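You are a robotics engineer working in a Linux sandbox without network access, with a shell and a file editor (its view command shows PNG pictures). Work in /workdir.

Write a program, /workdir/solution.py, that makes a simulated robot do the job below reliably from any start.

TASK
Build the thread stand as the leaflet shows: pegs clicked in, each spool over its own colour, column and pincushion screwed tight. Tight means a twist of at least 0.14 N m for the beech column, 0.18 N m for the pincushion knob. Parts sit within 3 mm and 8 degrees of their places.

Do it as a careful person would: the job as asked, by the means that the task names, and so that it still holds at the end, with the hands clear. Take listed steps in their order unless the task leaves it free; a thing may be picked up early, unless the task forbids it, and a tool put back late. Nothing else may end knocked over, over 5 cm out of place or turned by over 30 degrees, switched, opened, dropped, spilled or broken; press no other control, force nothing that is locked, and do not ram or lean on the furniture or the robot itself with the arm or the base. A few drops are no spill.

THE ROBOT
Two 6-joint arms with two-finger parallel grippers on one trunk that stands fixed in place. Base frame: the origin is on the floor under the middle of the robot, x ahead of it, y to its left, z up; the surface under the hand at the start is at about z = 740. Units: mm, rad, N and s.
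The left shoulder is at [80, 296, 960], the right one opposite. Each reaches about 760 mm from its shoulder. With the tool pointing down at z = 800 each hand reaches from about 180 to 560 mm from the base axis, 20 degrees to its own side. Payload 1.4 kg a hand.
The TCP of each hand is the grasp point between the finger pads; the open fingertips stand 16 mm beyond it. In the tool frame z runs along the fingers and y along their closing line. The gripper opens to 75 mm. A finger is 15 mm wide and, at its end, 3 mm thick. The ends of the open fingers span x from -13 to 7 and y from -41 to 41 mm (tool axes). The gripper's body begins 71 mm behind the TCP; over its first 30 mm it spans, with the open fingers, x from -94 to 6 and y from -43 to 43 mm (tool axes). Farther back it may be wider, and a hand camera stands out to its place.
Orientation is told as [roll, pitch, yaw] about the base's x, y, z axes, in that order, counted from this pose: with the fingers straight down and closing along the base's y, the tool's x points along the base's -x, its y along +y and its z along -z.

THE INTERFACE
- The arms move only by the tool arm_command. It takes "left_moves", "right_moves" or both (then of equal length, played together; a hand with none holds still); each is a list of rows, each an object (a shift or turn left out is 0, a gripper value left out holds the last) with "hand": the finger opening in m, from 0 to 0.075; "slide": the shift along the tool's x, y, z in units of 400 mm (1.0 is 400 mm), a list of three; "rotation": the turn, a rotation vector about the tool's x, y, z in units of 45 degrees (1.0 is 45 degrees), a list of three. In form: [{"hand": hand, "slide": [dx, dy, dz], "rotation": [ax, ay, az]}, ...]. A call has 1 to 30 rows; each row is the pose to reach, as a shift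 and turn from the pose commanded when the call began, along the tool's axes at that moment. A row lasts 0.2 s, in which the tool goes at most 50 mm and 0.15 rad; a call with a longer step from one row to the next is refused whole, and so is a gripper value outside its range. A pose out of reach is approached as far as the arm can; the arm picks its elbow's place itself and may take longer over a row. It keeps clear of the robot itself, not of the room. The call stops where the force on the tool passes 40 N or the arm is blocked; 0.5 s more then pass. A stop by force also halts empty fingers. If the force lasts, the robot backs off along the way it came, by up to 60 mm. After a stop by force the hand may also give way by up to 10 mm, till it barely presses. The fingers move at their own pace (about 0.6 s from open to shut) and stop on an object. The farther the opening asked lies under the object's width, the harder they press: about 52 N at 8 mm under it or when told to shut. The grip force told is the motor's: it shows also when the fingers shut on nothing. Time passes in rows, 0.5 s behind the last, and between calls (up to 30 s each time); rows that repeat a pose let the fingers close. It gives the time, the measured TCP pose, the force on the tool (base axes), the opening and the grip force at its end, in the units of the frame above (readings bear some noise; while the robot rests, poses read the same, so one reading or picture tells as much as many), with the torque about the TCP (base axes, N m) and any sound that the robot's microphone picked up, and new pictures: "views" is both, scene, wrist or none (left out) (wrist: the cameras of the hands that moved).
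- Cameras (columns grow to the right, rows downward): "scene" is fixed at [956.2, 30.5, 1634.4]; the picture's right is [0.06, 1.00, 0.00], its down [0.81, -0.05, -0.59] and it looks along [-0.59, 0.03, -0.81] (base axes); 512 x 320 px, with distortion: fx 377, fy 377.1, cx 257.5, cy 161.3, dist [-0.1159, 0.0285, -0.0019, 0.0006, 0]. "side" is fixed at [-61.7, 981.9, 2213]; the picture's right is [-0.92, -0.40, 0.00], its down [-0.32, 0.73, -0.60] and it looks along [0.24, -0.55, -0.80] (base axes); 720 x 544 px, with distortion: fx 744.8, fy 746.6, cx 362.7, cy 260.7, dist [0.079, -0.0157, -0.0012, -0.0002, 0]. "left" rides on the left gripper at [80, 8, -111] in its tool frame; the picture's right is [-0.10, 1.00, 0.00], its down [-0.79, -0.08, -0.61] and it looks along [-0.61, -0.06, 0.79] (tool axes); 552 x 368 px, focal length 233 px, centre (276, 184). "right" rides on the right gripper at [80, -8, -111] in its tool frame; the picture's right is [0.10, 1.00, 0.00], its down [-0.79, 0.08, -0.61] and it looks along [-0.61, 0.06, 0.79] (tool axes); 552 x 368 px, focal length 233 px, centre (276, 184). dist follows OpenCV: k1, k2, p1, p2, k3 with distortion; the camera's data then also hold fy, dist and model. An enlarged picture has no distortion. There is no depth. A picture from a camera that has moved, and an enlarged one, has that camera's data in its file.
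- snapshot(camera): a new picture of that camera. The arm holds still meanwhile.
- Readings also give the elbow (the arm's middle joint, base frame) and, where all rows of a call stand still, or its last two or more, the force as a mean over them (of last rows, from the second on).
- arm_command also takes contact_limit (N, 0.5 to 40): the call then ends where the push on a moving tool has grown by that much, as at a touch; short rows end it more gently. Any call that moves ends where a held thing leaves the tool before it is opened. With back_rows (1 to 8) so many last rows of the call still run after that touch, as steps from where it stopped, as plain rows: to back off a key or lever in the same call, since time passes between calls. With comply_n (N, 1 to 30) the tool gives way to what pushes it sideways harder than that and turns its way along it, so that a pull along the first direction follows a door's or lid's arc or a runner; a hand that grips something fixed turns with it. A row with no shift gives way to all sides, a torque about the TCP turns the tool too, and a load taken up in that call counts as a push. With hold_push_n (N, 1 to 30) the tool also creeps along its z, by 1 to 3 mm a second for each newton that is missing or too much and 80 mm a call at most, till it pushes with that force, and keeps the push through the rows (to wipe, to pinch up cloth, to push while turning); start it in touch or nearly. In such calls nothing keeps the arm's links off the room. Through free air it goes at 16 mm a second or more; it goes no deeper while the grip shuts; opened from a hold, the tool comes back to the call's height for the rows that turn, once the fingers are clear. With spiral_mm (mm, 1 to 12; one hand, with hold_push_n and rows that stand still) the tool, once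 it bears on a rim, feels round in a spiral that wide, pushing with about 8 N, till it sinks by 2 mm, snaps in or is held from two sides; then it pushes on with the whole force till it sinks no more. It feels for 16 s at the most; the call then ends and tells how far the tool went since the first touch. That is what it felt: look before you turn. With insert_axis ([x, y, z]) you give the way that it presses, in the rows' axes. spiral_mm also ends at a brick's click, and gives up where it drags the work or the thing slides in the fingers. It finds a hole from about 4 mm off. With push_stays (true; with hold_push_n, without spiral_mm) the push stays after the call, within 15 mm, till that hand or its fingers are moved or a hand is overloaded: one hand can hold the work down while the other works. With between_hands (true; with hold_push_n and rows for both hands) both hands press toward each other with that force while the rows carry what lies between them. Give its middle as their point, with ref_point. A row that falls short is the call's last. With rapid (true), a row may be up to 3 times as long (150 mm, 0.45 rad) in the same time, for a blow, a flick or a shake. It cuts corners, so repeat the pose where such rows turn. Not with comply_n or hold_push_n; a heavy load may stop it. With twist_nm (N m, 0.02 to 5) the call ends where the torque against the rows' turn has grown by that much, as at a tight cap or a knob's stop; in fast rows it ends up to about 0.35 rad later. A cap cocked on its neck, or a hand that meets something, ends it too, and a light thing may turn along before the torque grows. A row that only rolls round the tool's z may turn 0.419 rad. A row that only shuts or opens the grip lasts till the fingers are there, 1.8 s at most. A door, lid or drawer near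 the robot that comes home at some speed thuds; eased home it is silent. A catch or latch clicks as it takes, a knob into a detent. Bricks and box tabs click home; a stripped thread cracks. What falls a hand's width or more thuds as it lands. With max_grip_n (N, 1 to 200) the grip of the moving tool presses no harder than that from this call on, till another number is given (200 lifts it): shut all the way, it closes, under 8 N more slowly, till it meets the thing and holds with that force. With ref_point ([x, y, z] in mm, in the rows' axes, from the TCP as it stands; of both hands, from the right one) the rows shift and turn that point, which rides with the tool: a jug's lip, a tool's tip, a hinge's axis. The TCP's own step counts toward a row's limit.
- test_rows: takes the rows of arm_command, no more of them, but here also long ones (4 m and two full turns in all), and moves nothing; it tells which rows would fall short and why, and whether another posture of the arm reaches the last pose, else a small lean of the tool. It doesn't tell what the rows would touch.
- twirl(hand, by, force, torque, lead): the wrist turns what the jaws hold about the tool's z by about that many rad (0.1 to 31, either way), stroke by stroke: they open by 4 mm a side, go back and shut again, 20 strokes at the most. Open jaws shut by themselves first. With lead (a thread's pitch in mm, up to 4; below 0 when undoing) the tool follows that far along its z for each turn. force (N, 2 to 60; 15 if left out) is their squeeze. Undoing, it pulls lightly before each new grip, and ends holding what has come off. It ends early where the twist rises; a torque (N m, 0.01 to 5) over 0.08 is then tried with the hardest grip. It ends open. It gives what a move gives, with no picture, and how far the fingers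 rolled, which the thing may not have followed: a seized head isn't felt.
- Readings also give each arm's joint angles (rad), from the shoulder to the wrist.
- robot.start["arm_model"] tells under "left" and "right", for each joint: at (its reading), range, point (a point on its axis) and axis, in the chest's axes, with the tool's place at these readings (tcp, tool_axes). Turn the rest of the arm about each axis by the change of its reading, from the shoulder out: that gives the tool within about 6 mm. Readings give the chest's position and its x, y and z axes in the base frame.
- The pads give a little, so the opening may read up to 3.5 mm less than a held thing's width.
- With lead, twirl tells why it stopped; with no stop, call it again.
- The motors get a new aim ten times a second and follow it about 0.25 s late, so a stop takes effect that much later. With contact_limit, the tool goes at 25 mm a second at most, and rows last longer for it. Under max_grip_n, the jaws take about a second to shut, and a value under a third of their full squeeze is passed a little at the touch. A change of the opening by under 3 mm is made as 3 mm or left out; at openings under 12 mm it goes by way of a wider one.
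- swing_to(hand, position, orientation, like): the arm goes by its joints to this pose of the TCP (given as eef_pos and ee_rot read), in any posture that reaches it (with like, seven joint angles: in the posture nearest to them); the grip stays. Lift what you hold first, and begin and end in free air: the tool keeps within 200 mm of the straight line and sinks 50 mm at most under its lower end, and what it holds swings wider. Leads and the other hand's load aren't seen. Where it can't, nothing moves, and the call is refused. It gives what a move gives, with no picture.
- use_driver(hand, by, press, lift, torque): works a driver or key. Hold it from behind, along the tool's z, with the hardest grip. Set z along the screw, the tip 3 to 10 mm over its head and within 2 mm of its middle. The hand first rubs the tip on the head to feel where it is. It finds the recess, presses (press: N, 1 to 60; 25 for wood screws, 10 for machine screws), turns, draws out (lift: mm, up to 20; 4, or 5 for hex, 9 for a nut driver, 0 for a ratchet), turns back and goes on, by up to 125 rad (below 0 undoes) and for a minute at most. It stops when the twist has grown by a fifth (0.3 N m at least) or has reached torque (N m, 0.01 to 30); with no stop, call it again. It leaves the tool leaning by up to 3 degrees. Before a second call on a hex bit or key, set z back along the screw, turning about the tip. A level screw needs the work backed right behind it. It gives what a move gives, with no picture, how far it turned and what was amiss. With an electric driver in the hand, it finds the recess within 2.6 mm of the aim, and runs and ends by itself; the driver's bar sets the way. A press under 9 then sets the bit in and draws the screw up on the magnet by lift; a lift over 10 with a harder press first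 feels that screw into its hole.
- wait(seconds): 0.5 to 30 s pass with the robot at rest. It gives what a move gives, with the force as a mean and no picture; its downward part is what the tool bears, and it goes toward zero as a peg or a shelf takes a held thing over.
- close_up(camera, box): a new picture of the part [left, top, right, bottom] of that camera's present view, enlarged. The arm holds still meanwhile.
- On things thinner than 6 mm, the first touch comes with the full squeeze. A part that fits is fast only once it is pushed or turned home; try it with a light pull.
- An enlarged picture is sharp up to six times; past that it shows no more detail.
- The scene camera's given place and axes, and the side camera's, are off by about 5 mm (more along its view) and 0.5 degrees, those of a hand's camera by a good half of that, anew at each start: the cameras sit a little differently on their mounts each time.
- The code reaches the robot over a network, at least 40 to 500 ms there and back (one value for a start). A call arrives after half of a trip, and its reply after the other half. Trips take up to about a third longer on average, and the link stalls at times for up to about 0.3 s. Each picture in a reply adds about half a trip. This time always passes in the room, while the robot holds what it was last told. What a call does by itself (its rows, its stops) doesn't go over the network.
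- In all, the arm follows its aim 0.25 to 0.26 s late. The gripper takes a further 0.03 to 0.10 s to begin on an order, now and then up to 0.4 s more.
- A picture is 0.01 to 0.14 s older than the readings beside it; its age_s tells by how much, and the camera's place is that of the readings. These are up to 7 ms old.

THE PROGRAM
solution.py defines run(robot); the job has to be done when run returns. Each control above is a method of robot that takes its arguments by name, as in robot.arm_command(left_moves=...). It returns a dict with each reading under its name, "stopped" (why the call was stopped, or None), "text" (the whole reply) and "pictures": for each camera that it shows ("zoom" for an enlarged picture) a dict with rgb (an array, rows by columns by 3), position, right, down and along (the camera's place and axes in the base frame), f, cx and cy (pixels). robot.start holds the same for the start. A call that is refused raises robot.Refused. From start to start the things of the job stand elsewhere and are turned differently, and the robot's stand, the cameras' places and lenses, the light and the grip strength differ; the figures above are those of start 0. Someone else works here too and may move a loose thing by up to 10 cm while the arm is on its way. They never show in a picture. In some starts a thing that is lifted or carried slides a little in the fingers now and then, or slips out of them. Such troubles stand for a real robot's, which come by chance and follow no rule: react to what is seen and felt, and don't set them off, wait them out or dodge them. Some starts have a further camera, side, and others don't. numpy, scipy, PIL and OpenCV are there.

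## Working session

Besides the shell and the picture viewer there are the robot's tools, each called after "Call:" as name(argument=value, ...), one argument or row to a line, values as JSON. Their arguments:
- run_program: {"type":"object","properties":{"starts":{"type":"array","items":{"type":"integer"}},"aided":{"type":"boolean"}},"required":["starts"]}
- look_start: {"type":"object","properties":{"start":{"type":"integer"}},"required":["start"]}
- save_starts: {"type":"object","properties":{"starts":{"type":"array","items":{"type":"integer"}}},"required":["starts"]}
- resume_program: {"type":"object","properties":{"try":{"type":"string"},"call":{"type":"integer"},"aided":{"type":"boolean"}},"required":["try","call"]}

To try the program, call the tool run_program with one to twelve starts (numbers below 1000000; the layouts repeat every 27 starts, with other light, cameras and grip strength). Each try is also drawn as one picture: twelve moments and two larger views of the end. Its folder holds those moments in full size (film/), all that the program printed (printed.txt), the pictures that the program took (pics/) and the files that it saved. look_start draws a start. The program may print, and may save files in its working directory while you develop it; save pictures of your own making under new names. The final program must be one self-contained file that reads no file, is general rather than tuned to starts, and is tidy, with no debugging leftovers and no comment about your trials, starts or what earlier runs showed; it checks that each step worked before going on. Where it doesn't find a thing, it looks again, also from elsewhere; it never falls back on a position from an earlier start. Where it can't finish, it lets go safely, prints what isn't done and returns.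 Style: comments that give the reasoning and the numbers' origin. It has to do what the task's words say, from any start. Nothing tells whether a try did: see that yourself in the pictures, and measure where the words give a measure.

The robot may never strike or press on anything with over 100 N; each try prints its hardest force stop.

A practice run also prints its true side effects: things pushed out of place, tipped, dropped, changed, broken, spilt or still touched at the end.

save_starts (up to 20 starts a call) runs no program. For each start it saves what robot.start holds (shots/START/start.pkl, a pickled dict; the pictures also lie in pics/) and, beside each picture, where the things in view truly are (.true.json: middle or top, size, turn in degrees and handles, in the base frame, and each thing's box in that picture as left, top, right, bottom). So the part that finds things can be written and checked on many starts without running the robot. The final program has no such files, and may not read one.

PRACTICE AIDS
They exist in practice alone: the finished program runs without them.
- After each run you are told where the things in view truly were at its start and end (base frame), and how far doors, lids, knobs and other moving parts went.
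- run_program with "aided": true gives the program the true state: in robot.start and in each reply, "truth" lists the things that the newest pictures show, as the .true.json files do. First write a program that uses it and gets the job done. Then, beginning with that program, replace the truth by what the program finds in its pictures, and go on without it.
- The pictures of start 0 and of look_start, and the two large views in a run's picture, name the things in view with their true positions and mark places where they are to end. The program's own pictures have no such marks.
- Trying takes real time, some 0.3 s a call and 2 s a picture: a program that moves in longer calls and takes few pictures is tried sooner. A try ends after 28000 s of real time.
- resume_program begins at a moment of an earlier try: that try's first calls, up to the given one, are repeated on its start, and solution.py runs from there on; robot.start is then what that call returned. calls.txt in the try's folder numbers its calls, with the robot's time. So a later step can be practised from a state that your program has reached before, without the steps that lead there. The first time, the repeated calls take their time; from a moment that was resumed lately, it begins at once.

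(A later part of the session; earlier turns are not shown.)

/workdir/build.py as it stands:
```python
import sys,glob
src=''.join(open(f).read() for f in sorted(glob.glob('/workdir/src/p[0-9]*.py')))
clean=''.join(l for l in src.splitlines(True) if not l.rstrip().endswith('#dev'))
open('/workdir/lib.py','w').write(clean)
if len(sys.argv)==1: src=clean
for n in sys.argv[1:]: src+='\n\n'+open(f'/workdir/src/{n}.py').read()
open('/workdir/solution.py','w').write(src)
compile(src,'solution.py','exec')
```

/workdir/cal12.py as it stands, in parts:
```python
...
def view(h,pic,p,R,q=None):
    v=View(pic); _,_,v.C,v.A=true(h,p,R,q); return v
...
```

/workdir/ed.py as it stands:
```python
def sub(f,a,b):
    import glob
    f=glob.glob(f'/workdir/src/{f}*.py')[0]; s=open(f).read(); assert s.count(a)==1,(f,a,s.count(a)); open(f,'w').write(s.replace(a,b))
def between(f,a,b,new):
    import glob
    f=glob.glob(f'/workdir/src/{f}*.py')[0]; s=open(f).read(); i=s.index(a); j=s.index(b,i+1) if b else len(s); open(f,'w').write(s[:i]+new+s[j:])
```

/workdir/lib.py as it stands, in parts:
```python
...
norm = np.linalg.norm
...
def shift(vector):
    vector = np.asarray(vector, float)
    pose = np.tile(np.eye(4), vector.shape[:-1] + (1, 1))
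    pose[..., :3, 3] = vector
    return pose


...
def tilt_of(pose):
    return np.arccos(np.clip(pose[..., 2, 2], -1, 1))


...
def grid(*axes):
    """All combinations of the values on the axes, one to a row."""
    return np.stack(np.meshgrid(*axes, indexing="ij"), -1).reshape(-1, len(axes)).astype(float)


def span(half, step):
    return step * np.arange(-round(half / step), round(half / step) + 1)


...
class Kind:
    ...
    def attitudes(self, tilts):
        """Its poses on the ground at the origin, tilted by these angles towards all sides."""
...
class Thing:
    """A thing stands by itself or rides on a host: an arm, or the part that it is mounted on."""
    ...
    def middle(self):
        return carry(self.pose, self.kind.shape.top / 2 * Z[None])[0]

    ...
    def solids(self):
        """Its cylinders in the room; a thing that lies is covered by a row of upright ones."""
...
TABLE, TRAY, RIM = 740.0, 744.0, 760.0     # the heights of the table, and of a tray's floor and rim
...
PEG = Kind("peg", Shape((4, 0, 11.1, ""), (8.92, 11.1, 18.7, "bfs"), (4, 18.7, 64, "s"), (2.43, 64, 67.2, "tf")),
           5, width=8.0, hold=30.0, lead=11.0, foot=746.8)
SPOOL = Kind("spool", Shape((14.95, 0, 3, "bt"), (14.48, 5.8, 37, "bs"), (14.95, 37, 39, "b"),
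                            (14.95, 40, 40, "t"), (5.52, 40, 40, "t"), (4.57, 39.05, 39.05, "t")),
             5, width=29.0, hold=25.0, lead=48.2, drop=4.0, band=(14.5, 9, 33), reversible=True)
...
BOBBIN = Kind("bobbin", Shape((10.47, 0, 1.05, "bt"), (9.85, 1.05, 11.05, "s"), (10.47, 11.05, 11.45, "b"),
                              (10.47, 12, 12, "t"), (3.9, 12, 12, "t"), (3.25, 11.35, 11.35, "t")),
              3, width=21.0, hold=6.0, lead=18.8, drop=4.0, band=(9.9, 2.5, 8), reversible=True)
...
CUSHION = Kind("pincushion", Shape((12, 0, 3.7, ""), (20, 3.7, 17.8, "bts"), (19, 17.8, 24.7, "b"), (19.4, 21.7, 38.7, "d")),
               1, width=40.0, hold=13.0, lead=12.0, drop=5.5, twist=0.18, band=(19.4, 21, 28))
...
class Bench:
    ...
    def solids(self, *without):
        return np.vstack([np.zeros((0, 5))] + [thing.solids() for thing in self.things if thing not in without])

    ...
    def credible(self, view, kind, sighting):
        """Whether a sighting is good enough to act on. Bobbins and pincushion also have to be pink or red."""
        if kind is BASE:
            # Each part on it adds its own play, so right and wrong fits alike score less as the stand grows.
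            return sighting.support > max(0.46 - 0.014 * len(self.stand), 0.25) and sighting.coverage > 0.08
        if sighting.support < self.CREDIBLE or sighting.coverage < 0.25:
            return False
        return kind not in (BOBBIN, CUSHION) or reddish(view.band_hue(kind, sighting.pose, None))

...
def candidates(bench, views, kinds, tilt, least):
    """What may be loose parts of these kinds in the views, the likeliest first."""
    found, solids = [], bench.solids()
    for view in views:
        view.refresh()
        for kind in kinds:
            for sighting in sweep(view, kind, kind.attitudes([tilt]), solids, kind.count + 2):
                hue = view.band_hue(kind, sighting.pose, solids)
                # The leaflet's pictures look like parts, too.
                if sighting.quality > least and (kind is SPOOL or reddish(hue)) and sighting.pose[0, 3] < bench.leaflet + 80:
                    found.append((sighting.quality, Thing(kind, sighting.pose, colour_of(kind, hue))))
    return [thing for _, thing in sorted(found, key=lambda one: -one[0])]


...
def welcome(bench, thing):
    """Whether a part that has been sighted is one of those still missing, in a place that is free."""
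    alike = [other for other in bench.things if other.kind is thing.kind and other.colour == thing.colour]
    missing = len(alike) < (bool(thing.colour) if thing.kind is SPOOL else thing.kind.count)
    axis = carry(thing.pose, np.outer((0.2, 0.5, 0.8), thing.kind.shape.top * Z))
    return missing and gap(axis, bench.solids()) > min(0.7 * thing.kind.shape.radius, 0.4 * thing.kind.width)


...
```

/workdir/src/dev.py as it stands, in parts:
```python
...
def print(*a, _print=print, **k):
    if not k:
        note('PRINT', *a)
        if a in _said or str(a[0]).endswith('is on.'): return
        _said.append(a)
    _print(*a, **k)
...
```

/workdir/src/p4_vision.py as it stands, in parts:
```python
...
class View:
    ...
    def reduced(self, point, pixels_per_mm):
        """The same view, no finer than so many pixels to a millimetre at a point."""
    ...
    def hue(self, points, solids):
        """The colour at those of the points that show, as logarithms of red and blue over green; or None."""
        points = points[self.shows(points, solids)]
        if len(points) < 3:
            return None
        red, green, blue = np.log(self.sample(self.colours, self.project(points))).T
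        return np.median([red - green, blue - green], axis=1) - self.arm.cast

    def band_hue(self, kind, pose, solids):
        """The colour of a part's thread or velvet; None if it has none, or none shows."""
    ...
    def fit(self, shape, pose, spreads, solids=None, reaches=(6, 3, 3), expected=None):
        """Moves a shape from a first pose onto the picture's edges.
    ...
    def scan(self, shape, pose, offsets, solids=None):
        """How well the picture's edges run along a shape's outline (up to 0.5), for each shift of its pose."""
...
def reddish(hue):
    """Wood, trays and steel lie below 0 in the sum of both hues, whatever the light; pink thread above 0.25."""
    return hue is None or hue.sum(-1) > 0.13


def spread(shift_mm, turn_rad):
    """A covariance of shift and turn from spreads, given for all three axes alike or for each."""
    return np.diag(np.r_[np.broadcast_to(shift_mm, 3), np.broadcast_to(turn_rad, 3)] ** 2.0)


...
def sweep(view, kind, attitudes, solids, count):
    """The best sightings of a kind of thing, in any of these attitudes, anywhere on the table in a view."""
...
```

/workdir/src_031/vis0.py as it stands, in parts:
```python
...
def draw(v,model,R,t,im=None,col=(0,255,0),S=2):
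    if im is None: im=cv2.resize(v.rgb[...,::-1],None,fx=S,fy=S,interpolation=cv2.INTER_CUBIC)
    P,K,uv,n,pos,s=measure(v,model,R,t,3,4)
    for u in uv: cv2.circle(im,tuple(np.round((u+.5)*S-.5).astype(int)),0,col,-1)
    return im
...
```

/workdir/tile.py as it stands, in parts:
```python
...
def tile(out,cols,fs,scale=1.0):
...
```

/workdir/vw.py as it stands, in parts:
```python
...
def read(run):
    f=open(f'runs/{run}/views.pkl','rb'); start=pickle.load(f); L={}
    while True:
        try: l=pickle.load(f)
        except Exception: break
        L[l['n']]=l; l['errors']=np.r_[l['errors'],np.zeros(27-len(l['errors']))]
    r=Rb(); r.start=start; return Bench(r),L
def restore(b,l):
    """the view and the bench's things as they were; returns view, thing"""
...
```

```bash
cd /workdir && cat src/p4_vision.py
```

```text
# ---------------------------------------------------------------------------------------- seeing

class Sighting:
    """A fitted pose with its covariance, and the share of the model's edges that the picture bears out."""

    def __init__(self, pose, covariance, support, coverage):
        self.pose, self.covariance, self.support, self.coverage = pose, covariance, support, coverage
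        self.quality = support * min(1.0, coverage / 0.85)


class View:
    """A picture of a hand camera, with the arm's state when it was taken."""

    def __init__(self, arm, rgb, focal, centre):
        self.arm, self.rgb, self.focal, self.centre = arm, rgb, focal, centre
        self.q, self.faces = arm.q, hand_faces(arm.opening)
        self.size = np.array(rgb.shape[1::-1])
        # Edges are weighed against the brightness round them; the 25 keeps the grain in the darks down.
        self.image = self.colours = cv2.GaussianBlur(rgb.astype(np.float32) + 25, (0, 0), 0.8)
        self.grain = None
        self.refresh()

    @classmethod
    def take(cls, arm, points):
        """An enlarged picture that just holds these points of the room."""
        local = carry(inv(arm.tool() @ arm.true_lens(arm.errors)), points)
        pixels = np.clip(local[:, :2] / np.maximum(local[:, 2:], 1) * arm.focal + arm.centre, 0, arm.size)
        half = arm.size / 2 * np.clip((np.ptp(pixels, axis=0) / arm.size).max(), 1 / 6, 1)   # sharp up to six times
        middle = np.clip((pixels.min(0) + pixels.max(0)) / 2, half, arm.size - half)
        box = np.round(np.r_[middle - half, middle + half]).astype(int).tolist()
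        picture = arm.robot.close_up(camera=arm.side, box=box)["pictures"]["zoom"]
        return cls(arm, np.asarray(picture["rgb"]), picture["f"], np.array([picture["cx"], picture["cy"]]))

    def refresh(self):
        """Places the camera by the calibration as it now stands."""
        self.tool = self.arm.tool(self.q)
        self.camera = self.tool @ self.arm.true_lens(self.arm.errors)
        self.eye = self.camera[:3, 3]

    def reduced(self, point, pixels_per_mm):
        """The same view, no finer than so many pixels to a millimetre at a point."""
        scale = pixels_per_mm * norm(point - self.eye) / self.focal
        if scale > 0.9:
            return self
        view = copy(self)
        view.image = cv2.GaussianBlur(cv2.resize(self.image, None, fx=scale, fy=scale, interpolation=cv2.INTER_AREA), (0, 0), 0.7)
        view.size, view.grain = np.array(view.image.shape[1::-1]), None
        view.focal, view.centre = self.focal * scale, self.centre * scale
        return view

    def suited(self, kind, pose, facing=0.77):
        """The view and the shape to fit a loose part by.

        A bobbin on its side mirrors the table in its steel. So unless it faces the camera with a
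        flange, its thread is fitted alone, in a picture of pinkness.
        """
        ray = pose[:3, 3] - self.eye
        if kind is not BOBBIN or abs(pose[2, 2]) > 0.4 or abs(pose[:3, 2] @ ray) > facing * norm(ray):
            return self, kind.shape
        pinkness = np.log(self.image) @ np.float32([1, -2, 1]) - np.float32(self.arm.cast.sum())
        view = copy(self)
        view.image, view.grain = np.exp(2 * np.clip(np.dstack([pinkness] * 3), 0.02, 0.45)), None
        return view, THREAD

    def project(self, points):
        local = (points - self.eye) @ self.camera[:3, :3]
        return local[..., :2] / np.maximum(local[..., 2:], 1) * self.focal + self.centre - 0.5

    def sample(self, image, pixels, border=cv2.BORDER_REPLICATE):
        flat = pixels.astype(np.float32).reshape(len(pixels), -1, 2)
        return cv2.remap(image, flat, None, cv2.INTER_LINEAR, borderMode=border).reshape(*pixels.shape[:-1], -1)

    def shows(self, points, solids=None):
        """Which points lie in the picture, and neither behind the hand nor behind the cylinders."""
        pixels = self.project(points)
        seen = (pixels > 3).all(1) & (pixels < self.size - 4).all(1)
        to_tool = inv(self.tool)
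        seen &= ~behind_hand(carry(to_tool, points), carry(to_tool, self.eye[None])[0], self.faces)
        return seen if solids is None else seen & ~blocked(points, self.eye, solids)

    def hue(self, points, solids):
        """The colour at those of the points that show, as logarithms of red and blue over green; or None."""
        points = points[self.shows(points, solids)]
        if len(points) < 3:
            return None
        red, green, blue = np.log(self.sample(self.colours, self.project(points))).T
        return np.median([red - green, blue - green], axis=1) - self.arm.cast

    def band_hue(self, kind, pose, solids):
        """The colour of a part's thread or velvet; None if it has none, or none shows."""
        if not kind.band:
            return None
        radius, bottom, top = kind.band
        eye = carry(inv(pose), self.eye[None])[0]
        angles, heights = grid(np.arctan2(eye[1], eye[0]) + span(0.75, 0.25), np.linspace(bottom, top, 5)).T
        points = np.c_[radius * np.cos(angles), radius * np.sin(angles), heights]
        return self.hue(carry(pose, points[~blocked(points, eye, kind.shape.solids)]), solids)

    def outline(self, shape, pose, spacing):
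        """The edge points of a shape that it doesn't hide itself, in its axes, with their normals in the picture."""
        eye = carry(inv(pose), self.eye[None])[0]
        points, directions = shape.edges(eye, spacing * norm(eye) / self.focal)
        keep = ~blocked(points, eye, shape.solids[["d" not in marks for marks in shape.marks]])
        points, directions = points[keep], directions[keep]
        along = self.project(carry(pose, points + 0.05 * directions)) - self.project(carry(pose, points))
        return points, along[:, ::-1] * (1, -1) / (norm(along, axis=1)[:, None] + 1e-12)

    def edges_across(self, pixels, normals, reach):
        """The edges that cross each normal within reach pixels: how far out, and how clear (0 to 1)."""
        steps = np.arange(-reach - 2, reach + 3.0)
        lines = pixels[:, None] + steps[:, None] * normals[:, None]
        sideways = (normals[:, ::-1] * (1, -1))[:, None]
        profile = sum(self.sample(self.image, lines + offset * sideways) for offset in (-2, 0, 2)) / 3
        slope = (profile[:, 2:] - profile[:, :-2]) / 2 / profile.mean(1, keepdims=True)
        grey = slope.mean(2)
        # Changes of hue count double: shadows change the brightness alone.
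        strength = np.sqrt(grey ** 2 + 4 * ((slope - grey[..., None]) ** 2).mean(2))
        before, peak, after = strength[:, :-2], strength[:, 1:-1], strength[:, 2:]
        offsets = steps[2:-2] + np.clip(0.5 * (before - after) / np.minimum(before - 2 * peak + after, -1e-9), -0.5, 0.5)
        return offsets, ((peak > before) & (peak >= after)) * peak ** 2 / (peak ** 2 + 0.03 ** 2)

    def fit(self, shape, pose, spreads, solids=None, reaches=(6, 3, 3), expected=None):
        """Moves a shape from a first pose onto the picture's edges.

        spreads (a covariance of shift and turn) says how far it may stray from the expected pose.
        """
        expected = pose if expected is None else expected
        prior = inv(spreads)
        for reach in reaches:
            points, normals = self.outline(shape, pose, 5.0)
            seen = self.shows(carry(pose, points), solids)
            if seen.sum() < 12:
                return Sighting(pose, spreads, 0.0, 0.0)
            points, normals = points[seen], normals[seen]
            pixels = self.project(carry(pose, points))
            offsets, clarity = self.edges_across(pixels, normals, reach)
            rows = np.arange(len(points))
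            # Each point follows the clearest edge near it, and "near" narrows from round to round.
            for near in np.geomspace(0.6 * reach, max(0.2 * reach, 0.6), 5):
                places = carry(pose, points)
                errors = offsets - ((self.project(places) - pixels) * normals).sum(1)[:, None]
                weights = clarity * np.exp(-0.5 * (errors / near) ** 2)
                best = weights.argmax(1)
                weights, errors = weights[rows, best], errors[rows, best]
                local = (places - self.eye) @ self.camera[:3, :3]
                pull = np.c_[normals, -(normals * local[:, :2]).sum(1) / local[:, 2]] * self.focal / local[:, 2:]
                pull = pull @ self.camera[:3, :3].T
                slope = np.c_[pull, np.cross(places - pose[:3, 3], pull)]
                weighted = slope.T * weights / 4                     # neighbouring points err alike
                covariance = inv(weighted @ slope + prior)
                pose = displaced(pose, covariance @ (weighted @ errors - prior @ difference(pose, expected)))
        return Sighting(pose, covariance, weights.mean(), seen.mean())

    def scan(self, shape, pose, offsets, solids=None):
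        """How well the picture's edges run along a shape's outline (up to 0.5), for each shift of its pose."""
        if self.grain is None:
            smooth = cv2.GaussianBlur(np.log(self.image), (0, 0), 1.0)
            across, down = (cv2.Sobel(smooth, -1, *order) / 8 for order in ((1, 0), (0, 1)))
            across, down = (2 * slope - slope.mean(2, keepdims=True) for slope in (across, down))
            xx, xy, yy = (across * across).mean(2), (across * down).mean(2), (down * down).mean(2)
            self.grain = cv2.GaussianBlur(np.dstack([xx - yy, 2 * xy]) / (xx + yy + 0.015 ** 2)[..., None], (0, 0), 1.2)
        points, normals = self.outline(shape, pose, 5.0)
        points = carry(pose, points)
        seen = self.shows(points, solids)
        if seen.sum() <= 0.3 * len(seen):
            return np.zeros(len(offsets))
        pick = np.flatnonzero(seen)[::seen.sum() // 150 + 1]
        doubled = np.c_[normals[pick, 0] ** 2 - normals[pick, 1] ** 2, 2 * normals[pick, 0] * normals[pick, 1]]
        grain = self.sample(self.grain, self.project(points[pick] + offsets[:, None]), cv2.BORDER_CONSTANT)
        return np.einsum("ijk,jk->i", grain, doubled) / len(pick) / 2


def reddish(hue):
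    """Wood, trays and steel lie below 0 in the sum of both hues, whatever the light; pink thread above 0.25."""
    return hue is None or hue.sum(-1) > 0.13


def spread(shift_mm, turn_rad):
    """A covariance of shift and turn from spreads, given for all three axes alike or for each."""
    return np.diag(np.r_[np.broadcast_to(shift_mm, 3), np.broadcast_to(turn_rad, 3)] ** 2.0)


def peaks(scores, places, apart, count):
    """The indices of the best scores whose places lie apart."""
    scores, best = scores.copy(), []
    while len(best) < count and scores.max() > 0:
        best.append(scores.argmax())
        scores[norm(places - places[best[-1]], axis=1) < apart] = 0
    return best


def search(view, shape, starts, offsets, spreads, solids, expected=None, tries=3, sides=0):
    """The best fit of a shape among the start poses shifted by the offsets; however turned, if it has sides.

    The spreads count from the expected pose or, if there is none, from each pose that is tried.
    """
    # Finer than 4.5 pixels to a millimetre, a picture only adds the facets and the grain of things.
    coarse, middling, fine = (view.reduced(starts[0][:3, 3], pixels)
                              for pixels in (sharpness(shape), 1.6 * sharpness(shape), 4.5))
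    scores = np.concatenate([coarse.scan(shape, start, offsets, solids) for start in starts])
    poses = (shift(offsets) @ np.array(starts)[:, None]).reshape(-1, 4, 4)
    landmarks = carry(poses, np.array([[0, 0, 0], [0, 0, shape.top]])).reshape(-1, 6)
    anchors = poses if expected is None else [expected] * len(poses)
    best, expected = Sighting(starts[0], spreads, 0.0, 0.0), anchors[0]
    for index in peaks(scores, landmarks, 5 / sharpness(shape), tries):
        rough = coarse.fit(shape, poses[index], spreads, solids, (6, 4), anchors[index])
        sighting = middling.fit(shape, rough.pose, spreads, solids, (4, 3), anchors[index])
        if sighting.support > best.support:
            best, expected = sighting, anchors[index]
    pose = best.pose
    if sides:                                    # thin pins count for little beside long round edges
        pins, close, turns = shape.eccentric(), view.reduced(pose[:3, 3], 2.5), about(Z, span(np.pi / sides, 0.015))
        scores = np.concatenate([close.scan(pins, one, np.zeros((1, 3)), solids) for one in pose @ turns])
        if scores.max() > 0.2:                   # pins that show reach about 0.3, other edges half of that
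            pose, expected = pose @ turns[scores.argmax()], expected @ turns[scores.argmax()]
    # A flange has two edges a millimetre apart, and the fit may have settled on the wrong one.
    ray = pose[:3, 3] - view.eye
    starts = shift(np.vstack([np.outer((0, -0.8, 0.8), view.camera[:3, 1]), np.outer((-2, 2), ray / norm(ray))])) @ pose
    return max((fine.fit(shape, start, spreads, solids, (5, 3, 3), expected) for start in starts),
               key=lambda sighting: sighting.support)


def sharpness(shape):
    """Pixels to a millimetre for a search: enough for the outline, too few for the thread's texture."""
    return float(np.clip(40 / shape.radius, 0.7, 2.0))


def sweep(view, kind, attitudes, solids, count):
    """The best sightings of a kind of thing, in any of these attitudes, anywhere on the table in a view."""
    view, shape = view.suited(kind, attitudes[0], facing=1.0)
    step = 2.5 / sharpness(shape)
    # The outline is worked out once for each tile of 40 mm, and shifted about within it.
    cells = round(40 / step)
    offsets = grid(*[(np.arange(cells) - (cells - 1) / 2) * step] * 2, [0])
    tiles = grid(*(np.arange(low, high, cells * step) for low, high in WORK_AREA), [kind.foot if tilt_of(attitudes[0]) < 0.1 else TRAY - 1])
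    pixels = view.project(tiles + shape.top / 2 * Z)
    tiles = tiles[(pixels > -20).all(1) & (pixels < view.size + 20).all(1) & (gap(tiles[:, None], solids) > -25)]
    if not len(tiles):
        return []
    coarse = view.reduced(tiles.mean(0), sharpness(shape))
    starts = (shift(tiles)[:, None] @ attitudes).reshape(-1, 4, 4)
    scores = np.concatenate([coarse.scan(shape, start, offsets, solids) for start in starts])
    middles = (carry(starts, np.array([[0, 0, shape.top / 2]])) + offsets).reshape(-1, 3)
    scores[gap(middles[:, None] * (1, 1, 0) + (TRAY + 8) * Z, solids) < 0.7 * min(shape.radius, shape.top)] = 0
    sightings = []
    for index in peaks(scores, middles, 8, count):
        start = shift(offsets[index % len(offsets)]) @ starts[index // len(offsets)]
        spreads = spread((10, 10, 3), (0.03, 0.03, 0.3) if tilt_of(start) < 0.1 else 0.2)
        rough = coarse.fit(shape, start, spreads, solids, (5, 3))
        sightings.append(view.fit(shape, rough.pose, spreads, solids, (4, 3), start))
    return sightings
```

```bash
cd /workdir && cat vw.py && cat > k11.py <<'EOF'
from vw import *
b, L = read('031_start30')
PEG.band = (4, 22, 60)
for n in (64, 69):
    l = L[n]; v, t = restore(b, l); solids = b.solids()
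    for tilt in (0, np.pi/2):
        for s in sweep(v, PEG, PEG.attitudes([tilt]), solids, 12):
            th = Thing(PEG, s.pose)
            print(n, round(tilt, 1), th.middle.round(), '%.2f %.2f %.2f' % (s.support, s.coverage, s.quality), np.round(v.band_hue(PEG, s.pose, solids), 2) if v.band_hue(PEG, s.pose, solids) is not None else None, welcome(b, th))
EOF
python3 k11.py
```

```text
"""vw.py RUN n n ... : draws logged views with the fitted model (green) and the expected one (red)"""
import sys,pickle
from off import *
KINDS={k.name:k for k in (BASE,*PARTS)}
def read(run):
    f=open(f'runs/{run}/views.pkl','rb'); start=pickle.load(f); L={}
    while True:
        try: l=pickle.load(f)
        except Exception: break
        L[l['n']]=l; l['errors']=np.r_[l['errors'],np.zeros(27-len(l['errors']))]
    r=Rb(); r.start=start; return Bench(r),L
def restore(b,l):
    """the view and the bench's things as they were; returns view, thing"""
    a=b.arms[l['side']=='right']; a.q,a.opening,a.cast=l['q'],l['opening'],l['cast']; b.calibration.state[a.slots]=l['errors']
    b.things=[]; it=None
    for name,colour,pose,mounted,this in l['things']:
        t=Thing(KINDS[name],pose,colour)
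        if name=='base': b.base=t
        if mounted: t.attach(b.base)
        b.things.append(t)
        if this: it=t
    return View(a,cv2.imdecode(l['jpg'],1),l['focal'],l['centre']),it
def picture(b,l,marks=True):
    v,t=restore(b,l); im=v.rgb[...,::-1].copy()
    if l['kind'] and marks:
        sh=Shape.of(b.stand,b.base.pose) if l['kind']=='base' else KINDS[l['kind']].shape
        if l['kind']!='base': draw(v,sh,l['before'],im,(0,0,255))
        draw(v,sh,l['pose'],im)
    cv2.putText(im,'%d %s %s %s'%(l['n'],l['tag'],l['kind'],l['support'] and round(l['support'],2)),(4,16),0,.55,(0,255,255),1)
    return im
if __name__=='__main__':
    ims=[]; marks='-r' not in sys.argv
    for a in sys.argv[1:]:
        if 'start' in a: b,L=read(a)
        elif a[0]!='-': ims.append(picture(b,L[int(a)],marks))
    tile('v/m.png',min(3,len(ims)) if len(ims)!=4 else 2,ims); print(ims[0].shape)
64 0 [607. 121. 780.] 0.00 0.00 0.00 None True
64 0 [390. 182. 780.] 0.31 0.82 0.30 [ 0.09 -0.22] True
64 0 [400. 181. 780.] 0.26 1.00 0.26 [ 0.09 -0.19] True
64 0 [411. 181. 780.] 0.25 1.00 0.25 [ 0.09 -0.19] True
64 0 [451. 179. 780.] 0.24 1.00 0.24 [ 0.08 -0.17] True
64 0 [619. 119. 780.] 0.00 0.00 0.00 None True
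64 0 [572. 175. 780.] 0.25 1.00 0.25 [ 0.08 -0.17] True
64 0 [479. 178. 781.] 0.23 1.00 0.23 [ 0.08 -0.17] True
64 0 [584. 175. 780.] 0.17 1.00 0.17 [ 0.08 -0.17] True
64 0 [482. 104. 780.] 0.22 1.00 0.22 [ 0.26 -0.34] True
64 0 [383. 177. 780.] 0.18 0.75 0.16 [ 0.22 -0.28] True
64 0 [433. 180. 780.] 0.25 1.00 0.25 [ 0.08 -0.18] True
64 1.6 [ 443. -142.  750.] 0.00 0.00 0.00 [ 0.27 -0.37] True
64 1.6 [637. 123. 750.] 0.00 0.00 0.00 None True
64 1.6 [ 449. -134.  750.] 0.00 0.00 0.00 [ 0.28 -0.38] True
64 1.6 [404. 182. 752.] 0.45 0.57 0.30 [ 0.08 -0.2 ] True
64 1.6 [419. 181. 748.] 0.28 1.00 0.28 [ 0.08 -0.18] True
64 1.6 [409. 182. 748.] 0.38 0.77 0.35 [ 0.08 -0.19] True
64 1.6 [ 437. -147.  750.] 0.00 0.00 0.00 [ 0.19 -0.31] True
64 1.6 [ 435. -141.  751.] 0.41 0.35 0.17 [ 0.27 -0.36] True
64 1.6 [395. 178. 752.] 0.22 0.54 0.14 [ 0.09 -0.15] True
64 1.6 [ 433. -129.  752.] 0.24 0.43 0.12 [ 0.25 -0.32] True
64 1.6 [ 439. -130.  750.] 0.28 0.49 0.16 [ 0.25 -0.32] True
64 1.6 [654. 206. 751.] 0.39 0.79 0.36 [ 0.06 -0.13] True
69 0 [423.  67. 780.] 0.23 0.98 0.23 [ 0.25 -0.31] True
69 0 [498. 246. 780.] 0.00 0.00 0.00 None True
69 0 [496. 262. 780.] 0.00 0.00 0.00 [ 0.05 -0.11] True
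69 0 [493. 257. 781.] 0.27 0.26 0.08 [ 0.04 -0.11] True
69 0 [506. 239. 780.] 0.00 0.00 0.00 None True
69 0 [479. 294. 780.] 0.24 0.41 0.12 [ 0.03 -0.1 ] True
69 0 [467. 257. 780.] 0.16 0.58 0.11 [ 0.2  -0.25] True
69 0 [413.  64. 780.] 0.12 1.00 0.12 [ 0.24 -0.31] True
69 0 [409.  51. 780.] 0.22 1.00 0.22 [ 0.24 -0.3 ] True
69 0 [486. 279. 780.] 0.00 0.00 0.00 None False
69 0 [474. 261. 780.] 0.40 0.51 0.24 [ 0.21 -0.26] False
69 0 [431.  73. 780.] 0.17 0.96 0.17 [ 0.25 -0.31] True
69 1.6 [598.  14. 750.] 0.00 0.00 0.00 [ 0.28 -1.25] False
69 1.6 [606.  18. 750.] 0.00 0.00 0.00 [ 0.28 -1.13] True
69 1.6 [496. 297. 750.] 0.00 0.00 0.00 None True
69 1.6 [598. -12. 749.] 0.12 0.53 0.08 [ 0.2  -0.26] True
69 1.6 [399.  -3. 748.] 0.18 0.71 0.15 [ 0.23 -0.32] False
69 1.6 [619.  18. 751.] 0.29 0.47 0.16 [ 0.28 -1.1 ] True
69 1.6 [614.  57. 751.] 0.46 0.71 0.39 [ 0.2  -0.25] True
69 1.6 [599.  -1. 750.] 0.32 0.59 0.22 [ 0.2  -0.25] True
69 1.6 [519. 279. 750.] 0.00 0.00 0.00 None True
69 1.6 [502. 262. 750.] 0.53 0.53 0.33 [ 0.1  -0.16] False
69 1.6 [379.  33. 752.] 0.11 0.62 0.08 [ 0.24 -0.35] True
69 1.6 [590.  54. 752.] 0.10 0.65 0.08 [ 0.2  -0.26] True
```

```bash
cd /workdir && cat > k11.py <<'EOF'
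from vw import *
b, L = read('031_start30')
PEG.band = (4, 22, 60)
for n in (64, 69):
    l = L[n]; v, t = restore(b, l); solids = b.solids()
    print('base', b.base.place)
    coarse = v.reduced(np.array([450,130,744.]), 2.0)
    att = PEG.attitudes([np.pi/2]); offs = grid(span(30, 1.25), span(30, 1.25), [0])
    starts = shift([450, 130, TRAY-1]) @ att
    sc = np.array([coarse.scan(PEG.shape, s, offs, solids) for s in starts])
    i, j = np.unravel_index(sc.argmax(), sc.shape); print(n, sc.max(), i, offs[j], 'px/mm', v.focal / norm(v.eye - (450,130,744)))
    st = shift(offs[j]) @ starts[i]; sp = spread((10,10,3), .2)
    r = coarse.fit(PEG.shape, st, sp, solids, (5,3)); f = v.fit(PEG.shape, r.pose, sp, solids, (4,3), st); print(r.support, f.support, f.coverage, Thing(PEG, f.pose).middle, v.band_hue(PEG, f.pose, solids))
    im = v.rgb[..., ::-1].copy(); draw(v, PEG.shape, f.pose, im); cv2.imwrite(f'v/a{n}.png', im)
tile('v/m.png', 2, [cv2.imread(f'v/a{n}.png') for n in (64, 69)])
EOF
python3 k11.py
```

```text
base [494.77   0.53 762.55]
64 0.22384719712302545 8 [-2.5  0.   0. ] px/mm 1.5563830454281737
0.36195112030571047 0.48601420838129505 1.0 [449.89 129.19 748.09] [ 0.24 -0.31]
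base [494.77   0.53 762.55]
69 0.18650182728969003 20 [-6.25 15.    0.  ] px/mm 1.461542867807938
0.3586905269431503 0.3542848249349982 1.0 [442.09 143.59 751.03] [ 0.23 -0.29]
```

View /workdir/v/m.png

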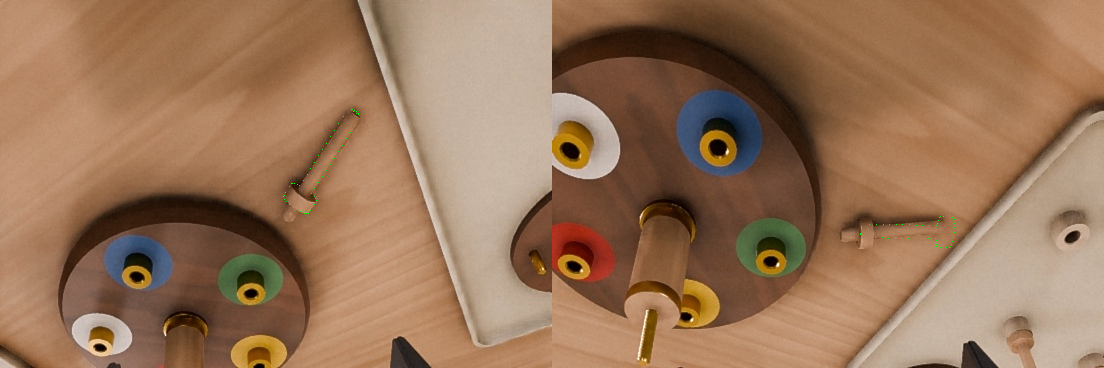

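```bash
cd /workdir && cat > k12.py <<'EOF'
from vw import *
import glob, os
PEG.band = (4, 22, 60)
for run in sorted(os.path.basename(p) for p in glob.glob('runs/03[01]_*')):
    b, L = read(run); H = []; F = []
    for l in L.values():
        if l['kind'] == 'peg' and l['tag'] in ('spot', 'confirm') and l['support'] > 0.38:
            v, t = restore(b, l); h = v.band_hue(PEG, l['pose'], None)
            if h is None: continue
            (H if l['support'] > 0.55 and l['tag'] == 'spot' else F).append(np.r_[h, l['n'], l['support']])
    H = np.array(H)
    print(run, len(H), 'r %.2f..%.2f b %.2f..%.2f  r-b %.2f' % (H[:,0].min(), H[:,0].max(), H[:,1].min(), H[:,1].max(), (H[:,0]-H[:,1]).min()), [(int(f[2]), round(f[3],2), round(f[0]-f[1], 2)) for f in F])
EOF
python3 k12.py
```

```text
030_start15 13 r 0.22..0.27 b -0.41..-0.30  r-b 0.51 []
030_start2 13 r 0.21..0.28 b -0.34..-0.22  r-b 0.43 []
030_start33 11 r 0.26..0.29 b -0.43..-0.35  r-b 0.61 [(65, np.float64(0.42), np.float64(-0.58)), (68, np.float64(0.44), np.float64(-0.52)), (80, np.float64(0.64), np.float64(0.68))]
030_start38 11 r 0.26..0.29 b -0.43..-0.37  r-b 0.64 []
030_start40 10 r 0.28..0.30 b -0.40..-0.32  r-b 0.60 []
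030_start41 11 r 0.26..0.33 b -0.43..-0.30  r-b 0.56 []
030_start43 10 r 0.22..0.27 b -0.36..-0.26  r-b 0.48 []
030_start46 11 r 0.25..0.31 b -0.67..-0.50  r-b 0.76 [(94, np.float64(0.55), np.float64(0.38)), (96, np.float64(0.39), np.float64(0.28)), (98, np.float64(0.47), np.float64(0.22)), (99, np.float64(0.49), np.float64(-0.35)), (101, np.float64(0.46), np.float64(-0.18)), (105, np.float64(0.49), np.float64(0.57)), (107, np.float64(0.39), np.float64(0.25)), (109, np.float64(0.47), np.float64(0.44)), (111, np.float64(0.48), np.float64(0.6)), (113, np.float64(0.43), np.float64(0.22)), (114, np.float64(0.47), np.float64(0.42)), (116, np.float64(0.39), np.float64(0.29)), (118, np.float64(0.5), np.float64(0.4)), (121, np.float64(0.44), np.float64(0.26)), (122, np.float64(0.48), np.float64(0.43)), (134, np.float64(0.74), np.float64(0.94))]
030_start49 13 r 0.20..0.25 b -0.35..-0.28  r-b 0.49 []
030_start50 11 r 0.21..0.26 b -0.54..-0.42  r-b 0.64 []
030_start51 9 r 0.17..0.21 b -0.37..-0.28  r-b 0.46 [(94, np.float64(0.52), np.float64(0.56))]
030_start53 10 r 0.17..0.22 b -0.42..-0.34  r-b 0.51 [(84, np.float64(0.54), np.float64(0.63))]
031_start27 12 r 0.18..0.27 b -0.31..-0.18  r-b 0.36 [(29, np.float64(0.64), np.float64(0.5)), (31, np.float64(0.68), np.float64(0.55))]
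031_start28 19 r 0.22..0.29 b -0.39..-0.26  r-b 0.48 [(29, np.float64(0.65), np.float64(0.6)), (74, np.float64(0.73), np.float64(0.58)), (84, np.float64(0.73), np.float64(0.64)), (86, np.float64(0.48), np.float64(0.22)), (90, np.float64(0.46), np.float64(0.42)), (100, np.float64(0.73), np.float64(0.51)), (102, np.float64(0.81), np.float64(0.63))]
031_start30 37 r 0.04..0.24 b -0.32..-0.05  r-b 0.11 [(102, np.float64(0.49), np.float64(0.13)), (103, np.float64(0.41), np.float64(0.14)), (176, np.float64(0.43), np.float64(0.24)), (195, np.float64(0.39), np.float64(-0.55)), (207, np.float64(0.51), np.float64(0.17)), (211, np.float64(0.53), np.float64(0.29)), (212, np.float64(0.44), np.float64(0.28)), (214, np.float64(0.58), np.float64(0.08)), (217, np.float64(0.49), np.float64(0.1)), (218, np.float64(0.39), np.float64(0.12)), (225, np.float64(0.42), np.float64(0.12)), (226, np.float64(0.58), np.float64(0.11)), (229, np.float64(0.46), np.float64(0.08)), (237, np.float64(0.39), np.float64(0.01)), (238, np.float64(0.54), np.float64(-0.05)), (240, np.float64(0.71), np.float64(0.38)), (244, np.float64(0.39), np.float64(0.12)), (245, np.float64(0.43), np.float64(0.11)), (247, np.float64(0.38), np.float64(-0.06)), (258, np.float64(0.46), np.float64(0.11)), (260, np.float64(0.43), np.float64(0.1)), (261, np.float64(0.69), np.float64(0.56)), (262, np.float64(0.55), np.float64(0.56))]
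031_start31 13 r 0.14..0.29 b -0.38..-0.14  r-b 0.29 [(27, np.float64(0.71), np.float64(0.37)), (29, np.float64(0.69), np.float64(0.33))]
031_start32 10 r 0.24..0.26 b -0.46..-0.41  r-b 0.65 []
031_start34 12 r 0.15..0.22 b -0.44..-0.32  r-b 0.47 [(29, np.float64(0.57), np.float64(0.57)), (31, np.float64(0.58), np.float64(0.62)), (33, np.float64(0.62), np.float64(0.46)), (34, np.float64(0.51), np.float64(0.51))]
031_start35 14 r 0.19..0.33 b -0.58..-0.28  r-b 0.51 [(29, np.float64(0.7), np.float64(0.76)), (31, np.float64(0.78), np.float64(0.84))]
031_start36 13 r 0.10..0.24 b -0.60..-0.31  r-b 0.42 [(23, np.float64(0.56), np.float64(0.64)), (25, np.float64(0.68), np.float64(0.55)), (27, np.float64(0.64), np.float64(0.84))]
031_start39 14 r 0.17..0.20 b -0.40..-0.35  r-b 0.53 [(23, np.float64(0.65), np.float64(0.54)), (25, np.float64(0.58), np.float64(0.59)), (27, np.float64(0.68), np.float64(0.6))]
031_start43 11 r 0.22..0.27 b -0.36..-0.26  r-b 0.48 []
031_start45 11 r 0.23..0.27 b -0.38..-0.30  r-b 0.53 []
031_start47 12 r 0.23..0.26 b -0.38..-0.32  r-b 0.55 []
```

```bash
cd /workdir && grep -n "reddish\|\.band\b" src/p*.py && cat > e.py <<'EOF'
from ed import *
between('p4', 'def reddish(hue):', 'def spread(', '''def befits(hue, kind, pose):
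    """Whether a colour suits a kind of part. A spool may have any, and a standing peg is told by its shape alone.

    In the sum of both hues wood, trays and steel lie below 0, whatever the light, and pink thread above 0.25.
    In their difference beech lies above 0.3, and the floor, whose joints look like lying pegs, below 0.15.
    """
    if hue is None or kind is SPOOL or (kind is PEG and tilt_of(pose) < 0.1):
        return True
    return hue[0] - hue[1] > 0.2 if kind is PEG else hue.sum() > 0.13


''')
sub('p3', 'lead=11.0, foot=746.8)', 'lead=11.0, foot=746.8, band=(4, 22, 60))')
sub('p5', '"""Whether a sighting is good enough to act on. Bobbins and pincushion also have to be pink or red."""', '"""Whether a sighting is good enough to act on."""')
sub('p5', 'return kind not in (BOBBIN, CUSHION) or reddish(view.band_hue(kind, sighting.pose, None))', 'return befits(view.band_hue(kind, sighting.pose, None), kind, sighting.pose)')
sub('p6', '(kind is SPOOL or reddish(hue))', 'befits(hue, kind, sighting.pose)')
sub('p6', '''            for sighting in sweep(view, kind, kind.attitudes([tilt]), solids, kind.count + 2):
''', '''            # Many a stretch of a tray's rim looks more like a lying part, at first, than wood on the wooden table does.
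            for sighting in sweep(view, kind, kind.attitudes([tilt]), solids, 40 if tilt else kind.count + 2):
''')
EOF
python3 e.py && python3 build.py dev && cat > k11.py <<'EOF'
from vw import *
import time
b, L = read('031_start30')
for n in (64, 69, *range(72, 81)):
    l = L[n]; v, t = restore(b, l); t0 = time.time()
    C = candidates(b, [v], [PEG], np.pi/2, b.CREDIBLE - 0.1)
    print(n, l['tag'], '%.1fs' % (time.time() - t0), [tuple(c.middle[:2].round().astype(int).tolist()) for c in C if welcome(b, c)][:6])
EOF
python3 k11.py
```

```text
src/p3_parts.py:124:        self.band = band                         # radius, bottom and top of its coloured part
src/p4_vision.py:93:        if not kind.band:
src/p4_vision.py:95:        radius, bottom, top = kind.band
src/p4_vision.py:175:def reddish(hue):
src/p5_bench.py:150:        return kind not in (BOBBIN, CUSHION) or reddish(view.band_hue(kind, sighting.pose, None))
src/p6_find.py:94:                if sighting.quality > least and (kind is SPOOL or reddish(hue)) and sighting.pose[0, 3] < bench.leaflet + 80:
64 survey 7.2s [(450, 129), (409, 182), (440, 146), (404, 182)]
69 survey 6.7s [(614, 57), (607, 56), (442, 144)]
72 survey 7.7s [(449, 132), (588, 141), (270, 86), (374, 185), (603, 140)]
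73 survey 6.4s [(542, -105), (537, 179), (528, 180), (520, 180), (602, 177), (536, 171)]
74 survey 7.8s [(663, 519)]
75 survey 7.0s [(654, 480), (642, 480), (724, 477), (593, 634), (637, 438), (655, 567)]
76 survey 6.8s [(557, 485), (552, 484), (573, 484), (271, 559), (511, 358), (488, 486)]
77 survey 8.1s [(449, 135), (443, 147), (521, 183), (443, 186), (391, 188)]
78 survey 8.0s [(219, -128), (328, -62), (328, -70), (392, 214), (221, -142)]
79 survey 8.3s [(371, 184), (393, 208), (383, 382)]
80 survey 7.0s [(287, 358), (289, 344), (290, 350), (419, 401), (338, 433)]
```

```bash
cd /workdir && grep -H "stop over\|found column" runs/03[01]*/notes.txt | cut -c1-170 | grep -B1 "stop over"; grep -n "shelf" runs/031_start27/notes.txt | sed -n 1,30p | cut -c1-170; grep -n "shelf" runs/031_start45/notes.txt | sed -n 1,16p | cut -c1-170; grep -h "PLAN shelf" runs/03[01]*/notes.txt | cut -c1-120
```

```text
runs/030_start15/notes.txt:found column [617.7 492.7 743.3] 
runs/030_start15/notes.txt:stop over yellow spool right 0.8726646259971648 [ 381.3 -173.2  743.4] False
runs/030_start2/notes.txt:found column [623.3 383.8 743.6] 
runs/030_start2/notes.txt:stop over bobbin right 1.3962634015954636 [ 495.7 -190.5  743.6] False
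--
runs/031_start27/notes.txt:found column [569.2 441.5 744. ] T(547 435 796 y-88 t0)
runs/031_start27/notes.txt:stop over column left -1.0471975511965976 [508.6 422.1 742.6] False
--
runs/031_start30/notes.txt:found column [608.4 391.8 743.1] T(607 389 796 y-92 t0)
runs/031_start30/notes.txt:stop over peg right 1.2217304763960306 [ 216.5 -260.9  743.9] True
runs/031_start30/notes.txt:stop over peg left -1.3962634015954636 [606.3 390.7 743.4] True
runs/031_start30/notes.txt:stop over peg left 1.3962634015954636 [606.3 390.7 743.4] True
runs/031_start30/notes.txt:stop over peg left -1.2217304763960306 [606.3 390.7 743.4] True
runs/031_start30/notes.txt:stop over peg left -1.2217304763960306 [601.9 398.7 744.5] True
runs/031_start30/notes.txt:stop over peg left -1.2217304763960306 [602.  397.1 743.9] True
runs/031_start30/notes.txt:stop over peg left -1.2217304763960306 [600.9 400.5 743.9] True
runs/031_start30/notes.txt:stop over peg left -1.2217304763960306 [600.6 402.8 743.7] True
runs/031_start30/notes.txt:stop over peg left -1.2217304763960306 [449.6 130.9 739.7] True
runs/031_start30/notes.txt:stop over peg left -1.2217304763960306 [449.6 130.9 739.7] True
runs/031_start30/notes.txt:stop over peg left -1.2217304763960306 [449.6 130.9 739.7] True
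runs/031_start30/notes.txt:stop over peg left -1.2217304763960306 [449.6 130.9 739.7] True
--
runs/031_start34/notes.txt:found column [491.4 434.2 742.6] T(475 438 796 y-92 t0)
runs/031_start34/notes.txt:stop over white spool right -0.8726646259971648 [ 355.2 -330.5  743.4] False
runs/031_start34/notes.txt:stop over bobbin right -0.8726646259971648 [ 323.8 -187.5  743.3] False
runs/031_start34/notes.txt:stop over bobbin right 1.3962634015954636 [ 464.9 -160.1  743.9] False
26:found shelf [556.3 308.1 744.5] T(536 305 757 y-68 t0)
500:PLAN shelf call 641 t=1250 real 2318 [(np.float64(1.0), 'left', 20)]
501:     #215 spot shelf sup 0.78 cov 0.99 [-2.8 -1.4 -1.3] [-0.   0.  -7.5] T(536 305 757 y-68 t0)
502:      new slots shelf True
504:     #216 spot shelf sup 0.73 cov 0.93 [ 0.3 -0.5  0.2] [ 0.1 -0.  -0.2] T(536 305 757 y-68 t0)
506:   shut shelf 20.1
507:     #217 held shelf sup 0.61 cov 0.83 [ 0.2  0.2 -0.1] [-0.2 -0.   0.1] T(532 305 781 y-68 t1)
511:PRINT The shelf isn't where it was expected; looking for it.
512:     #219 confirm shelf sup 0.75 cov 1.00 [-0.5  0.5  0.9] [ 0.3 -0.  -7.9] T(536 303 757 y-74 t0)
513:      new slots shelf True
514:     #220 spot shelf sup 0.76 cov 1.00 [ 0.4  0.9 -0. ] [ 0.  -0.1  0. ] T(536 303 757 y-74 t0)
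515:hunted shelf [553.7 305.8 743.7] 0.0 T(536 303 757 y-74 t0)
516:PRINT Setback: the shelf has turned up elsewhere.
517:SETBACK the shelf has turned up elsewhere call 661 t=1296 real 2372
518:PLAN shelf call 662 t=1299 real 2375 [(np.float64(1.0), 'left', 20)]
519:     #221 spot shelf sup 0.77 cov 0.98 [-0.3 -1.9 -0.7] [ 0.   0.  -0.3] T(536 303 757 y-74 t0)
521:     #222 spot shelf sup 0.73 cov 0.93 [ 0.3 -0.2  0.1] [0. 0. 0.] T(536 303 757 y-74 t0)
523:   shut shelf 20.1
524:     #223 held shelf sup 0.63 cov 0.83 [-0.2  0.2 -0.3] [-0.1 -0.   0.3] T(535 302 783 y-74 t0)
525:     #224 held shelf sup 0.68 cov 0.83 [ 0. -0. -0.] [-0. -0.  0.] T(445 79 903 y-28 t2)
528:     #226 held shelf sup 0.68 cov 0.83 [ 0. -0.  0.] [-0. -0.  0.] T(443 80 891 y-28 t1)
536:     #230 inspect shelf sup 0.66 cov 0.97 [-0.8  0.2 -0.1] [-0.2  0.   0.4] T(442 81 849 y-28 t0)
538:PRINT The shelf is on.
550:     #237 inspect shelf sup 0.65 cov 0.80 [ 0.1  0.1 -0.2] [ 0.1  0.1 -0.1] T(442 81 849 y-28 t0)
554:     #240 inspect shelf sup 0.66 cov 0.89 [ 0.  -0.1 -0.1] [ 0.2  0.  -0. ] T(442 81 849 y-28 t0)
561:     #243 inspect shelf sup 0.56 cov 0.95 [0.2 0.3 0.1] [0.2 0.1 1.2] T(442 81 849 y-26 t0)
576:     #251 inspect shelf sup 0.68 cov 0.78 [-0.1  0.8 -0.5] [-0.5 -0.3 -0.2] T(442 81 849 y-26 t0)
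580:     #254 inspect shelf sup 0.67 cov 0.74 [ 0.   0.6 -0.5] [ 0.1  0.  -0. ] T(442 81 849 y-26 t0)
584:     #257 inspect shelf sup 0.68 cov 0.72 [-0.   0.8 -0.5] [ 0. -0. -0.] T(442 81 849 y-26 t0)
589:     #260 inspect shelf sup 0.71 cov 0.64 [-0.   0.7 -0.5] [ 0.  -0.   0.8] T(442 81 849 y-26 t0)
27:found shelf [610.4 359.9 744.9] T(609 360 757 y-69 t0)
404:PLAN shelf call 516 t=998 real 1985 [(np.float64(0.9), 'left', 20)]
405:     #171 spot shelf sup 0.78 cov 0.99 [-2.7  0.6 -0.8] [ 0.3  0.  -0.1] T(609 360 757 y-69 t0)
406:      new slots shelf True
408:     #172 spot shelf sup 0.73 cov 0.94 [-0.3  0.1  0.2] [0.  0.1 0.2] T(609 360 757 y-69 t0)
410:   shut shelf 20.3
411:     #173 held shelf sup 0.71 cov 0.87 [-0.4  0.  -0.1] [-0.  -0.1  0.1] T(607 360 779 y-69 t1)
415:PRINT The shelf isn't where it was expected; looking for it.
416:     #175 confirm shelf sup 0.77 cov 1.00 [-0.8  0.1  0.6] [0.2 0.  0.2] T(608 360 757 y-61 t0)
417:      new slots shelf True
418:     #176 spot shelf sup 0.75 cov 1.00 [0.2 1.6 0.5] [ 0.2 -0.1  0.2] T(608 360 757 y-61 t0)
419:hunted shelf [606.6 359.9 743.6] 0.0 T(608 360 757 y-61 t0)
420:PRINT Setback: the shelf has turned up elsewhere.
421:SETBACK the shelf has turned up elsewhere call 536 t=1044 real 2031
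422:PLAN shelf call 538 t=1048 real 2035 [(np.float64(0.6), 'left', 20)]
423:     #177 spot shelf sup 0.75 cov 1.00 [ 0.7 -0.8  0.6] [ 0.1 -0.  -0.2] T(608 360 757 y-61 t0)
PLAN shelf call 582 t=1312 real 2145 [(np.float64(0.6), 'left', 20)]
PLAN shelf call 642 t=1244 real 2164 [(np.float64(1.5), 'left', 30)]
PLAN shelf call 540 t=1118 real 1942 [(np.float64(0.5), 'left', 10)]
PLAN shelf call 523 t=1037 real 1706 [(np.float64(0.9), 'left', 20)]
PLAN shelf call 508 t=940 real 1515 [(np.float64(0.6), 'left', 10)]
PLAN shelf call 547 t=998 real 1696 [(np.float64(0.4), 'left', 10)]
PLAN shelf call 581 t=1220 real 1941 [(np.float64(0.8), 'left', 20)]
PLAN shelf call 552 t=1057 real 1804 [(np.float64(2.2), 'left', 30)]
PLAN shelf call 525 t=1193 real 2020 [(np.float64(0.6), 'left', 10)]
PLAN shelf call 572 t=1053 real 1828 [(np.float64(0.8), 'left', 20)]
PLAN shelf call 489 t=1114 real 1792 [(np.float64(1.7), 'left', 20)]
PLAN shelf call 641 t=1250 real 2318 [(np.float64(1.0), 'left', 20)]
PLAN shelf call 662 t=1299 real 2375 [(np.float64(1.0), 'left', 20)]
PLAN shelf call 637 t=1254 real 2132 [(np.float64(0.9), 'left', 20)]
PLAN shelf call 535 t=1044 real 1833 [(np.float64(0.4), 'left', np.float64(0.0))]
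PLAN shelf call 535 t=1017 real 1822 [(np.float64(0.8), 'left', 20)]
PLAN shelf call 542 t=1198 real 2092 [(np.float64(0.5), 'left', 10)]
PLAN shelf call 634 t=1230 real 2187 [(np.float64(2.3), 'left', 40)]
PLAN shelf call 659 t=1288 real 2242 [(np.float64(3.1), 'left', 40)]
PLAN shelf call 480 t=1030 real 1871 [(np.float64(0.5), 'left', 10)]
PLAN shelf call 541 t=1189 real 2147 [(np.float64(0.5), 'left', np.float64(0.0))]
PLAN shelf call 534 t=982 real 1839 [(np.float64(0.2), 'left', 10)]
PLAN shelf call 516 t=998 real 1985 [(np.float64(0.9), 'left', 20)]
PLAN shelf call 538 t=1048 real 2035 [(np.float64(0.6), 'left', 20)]
```

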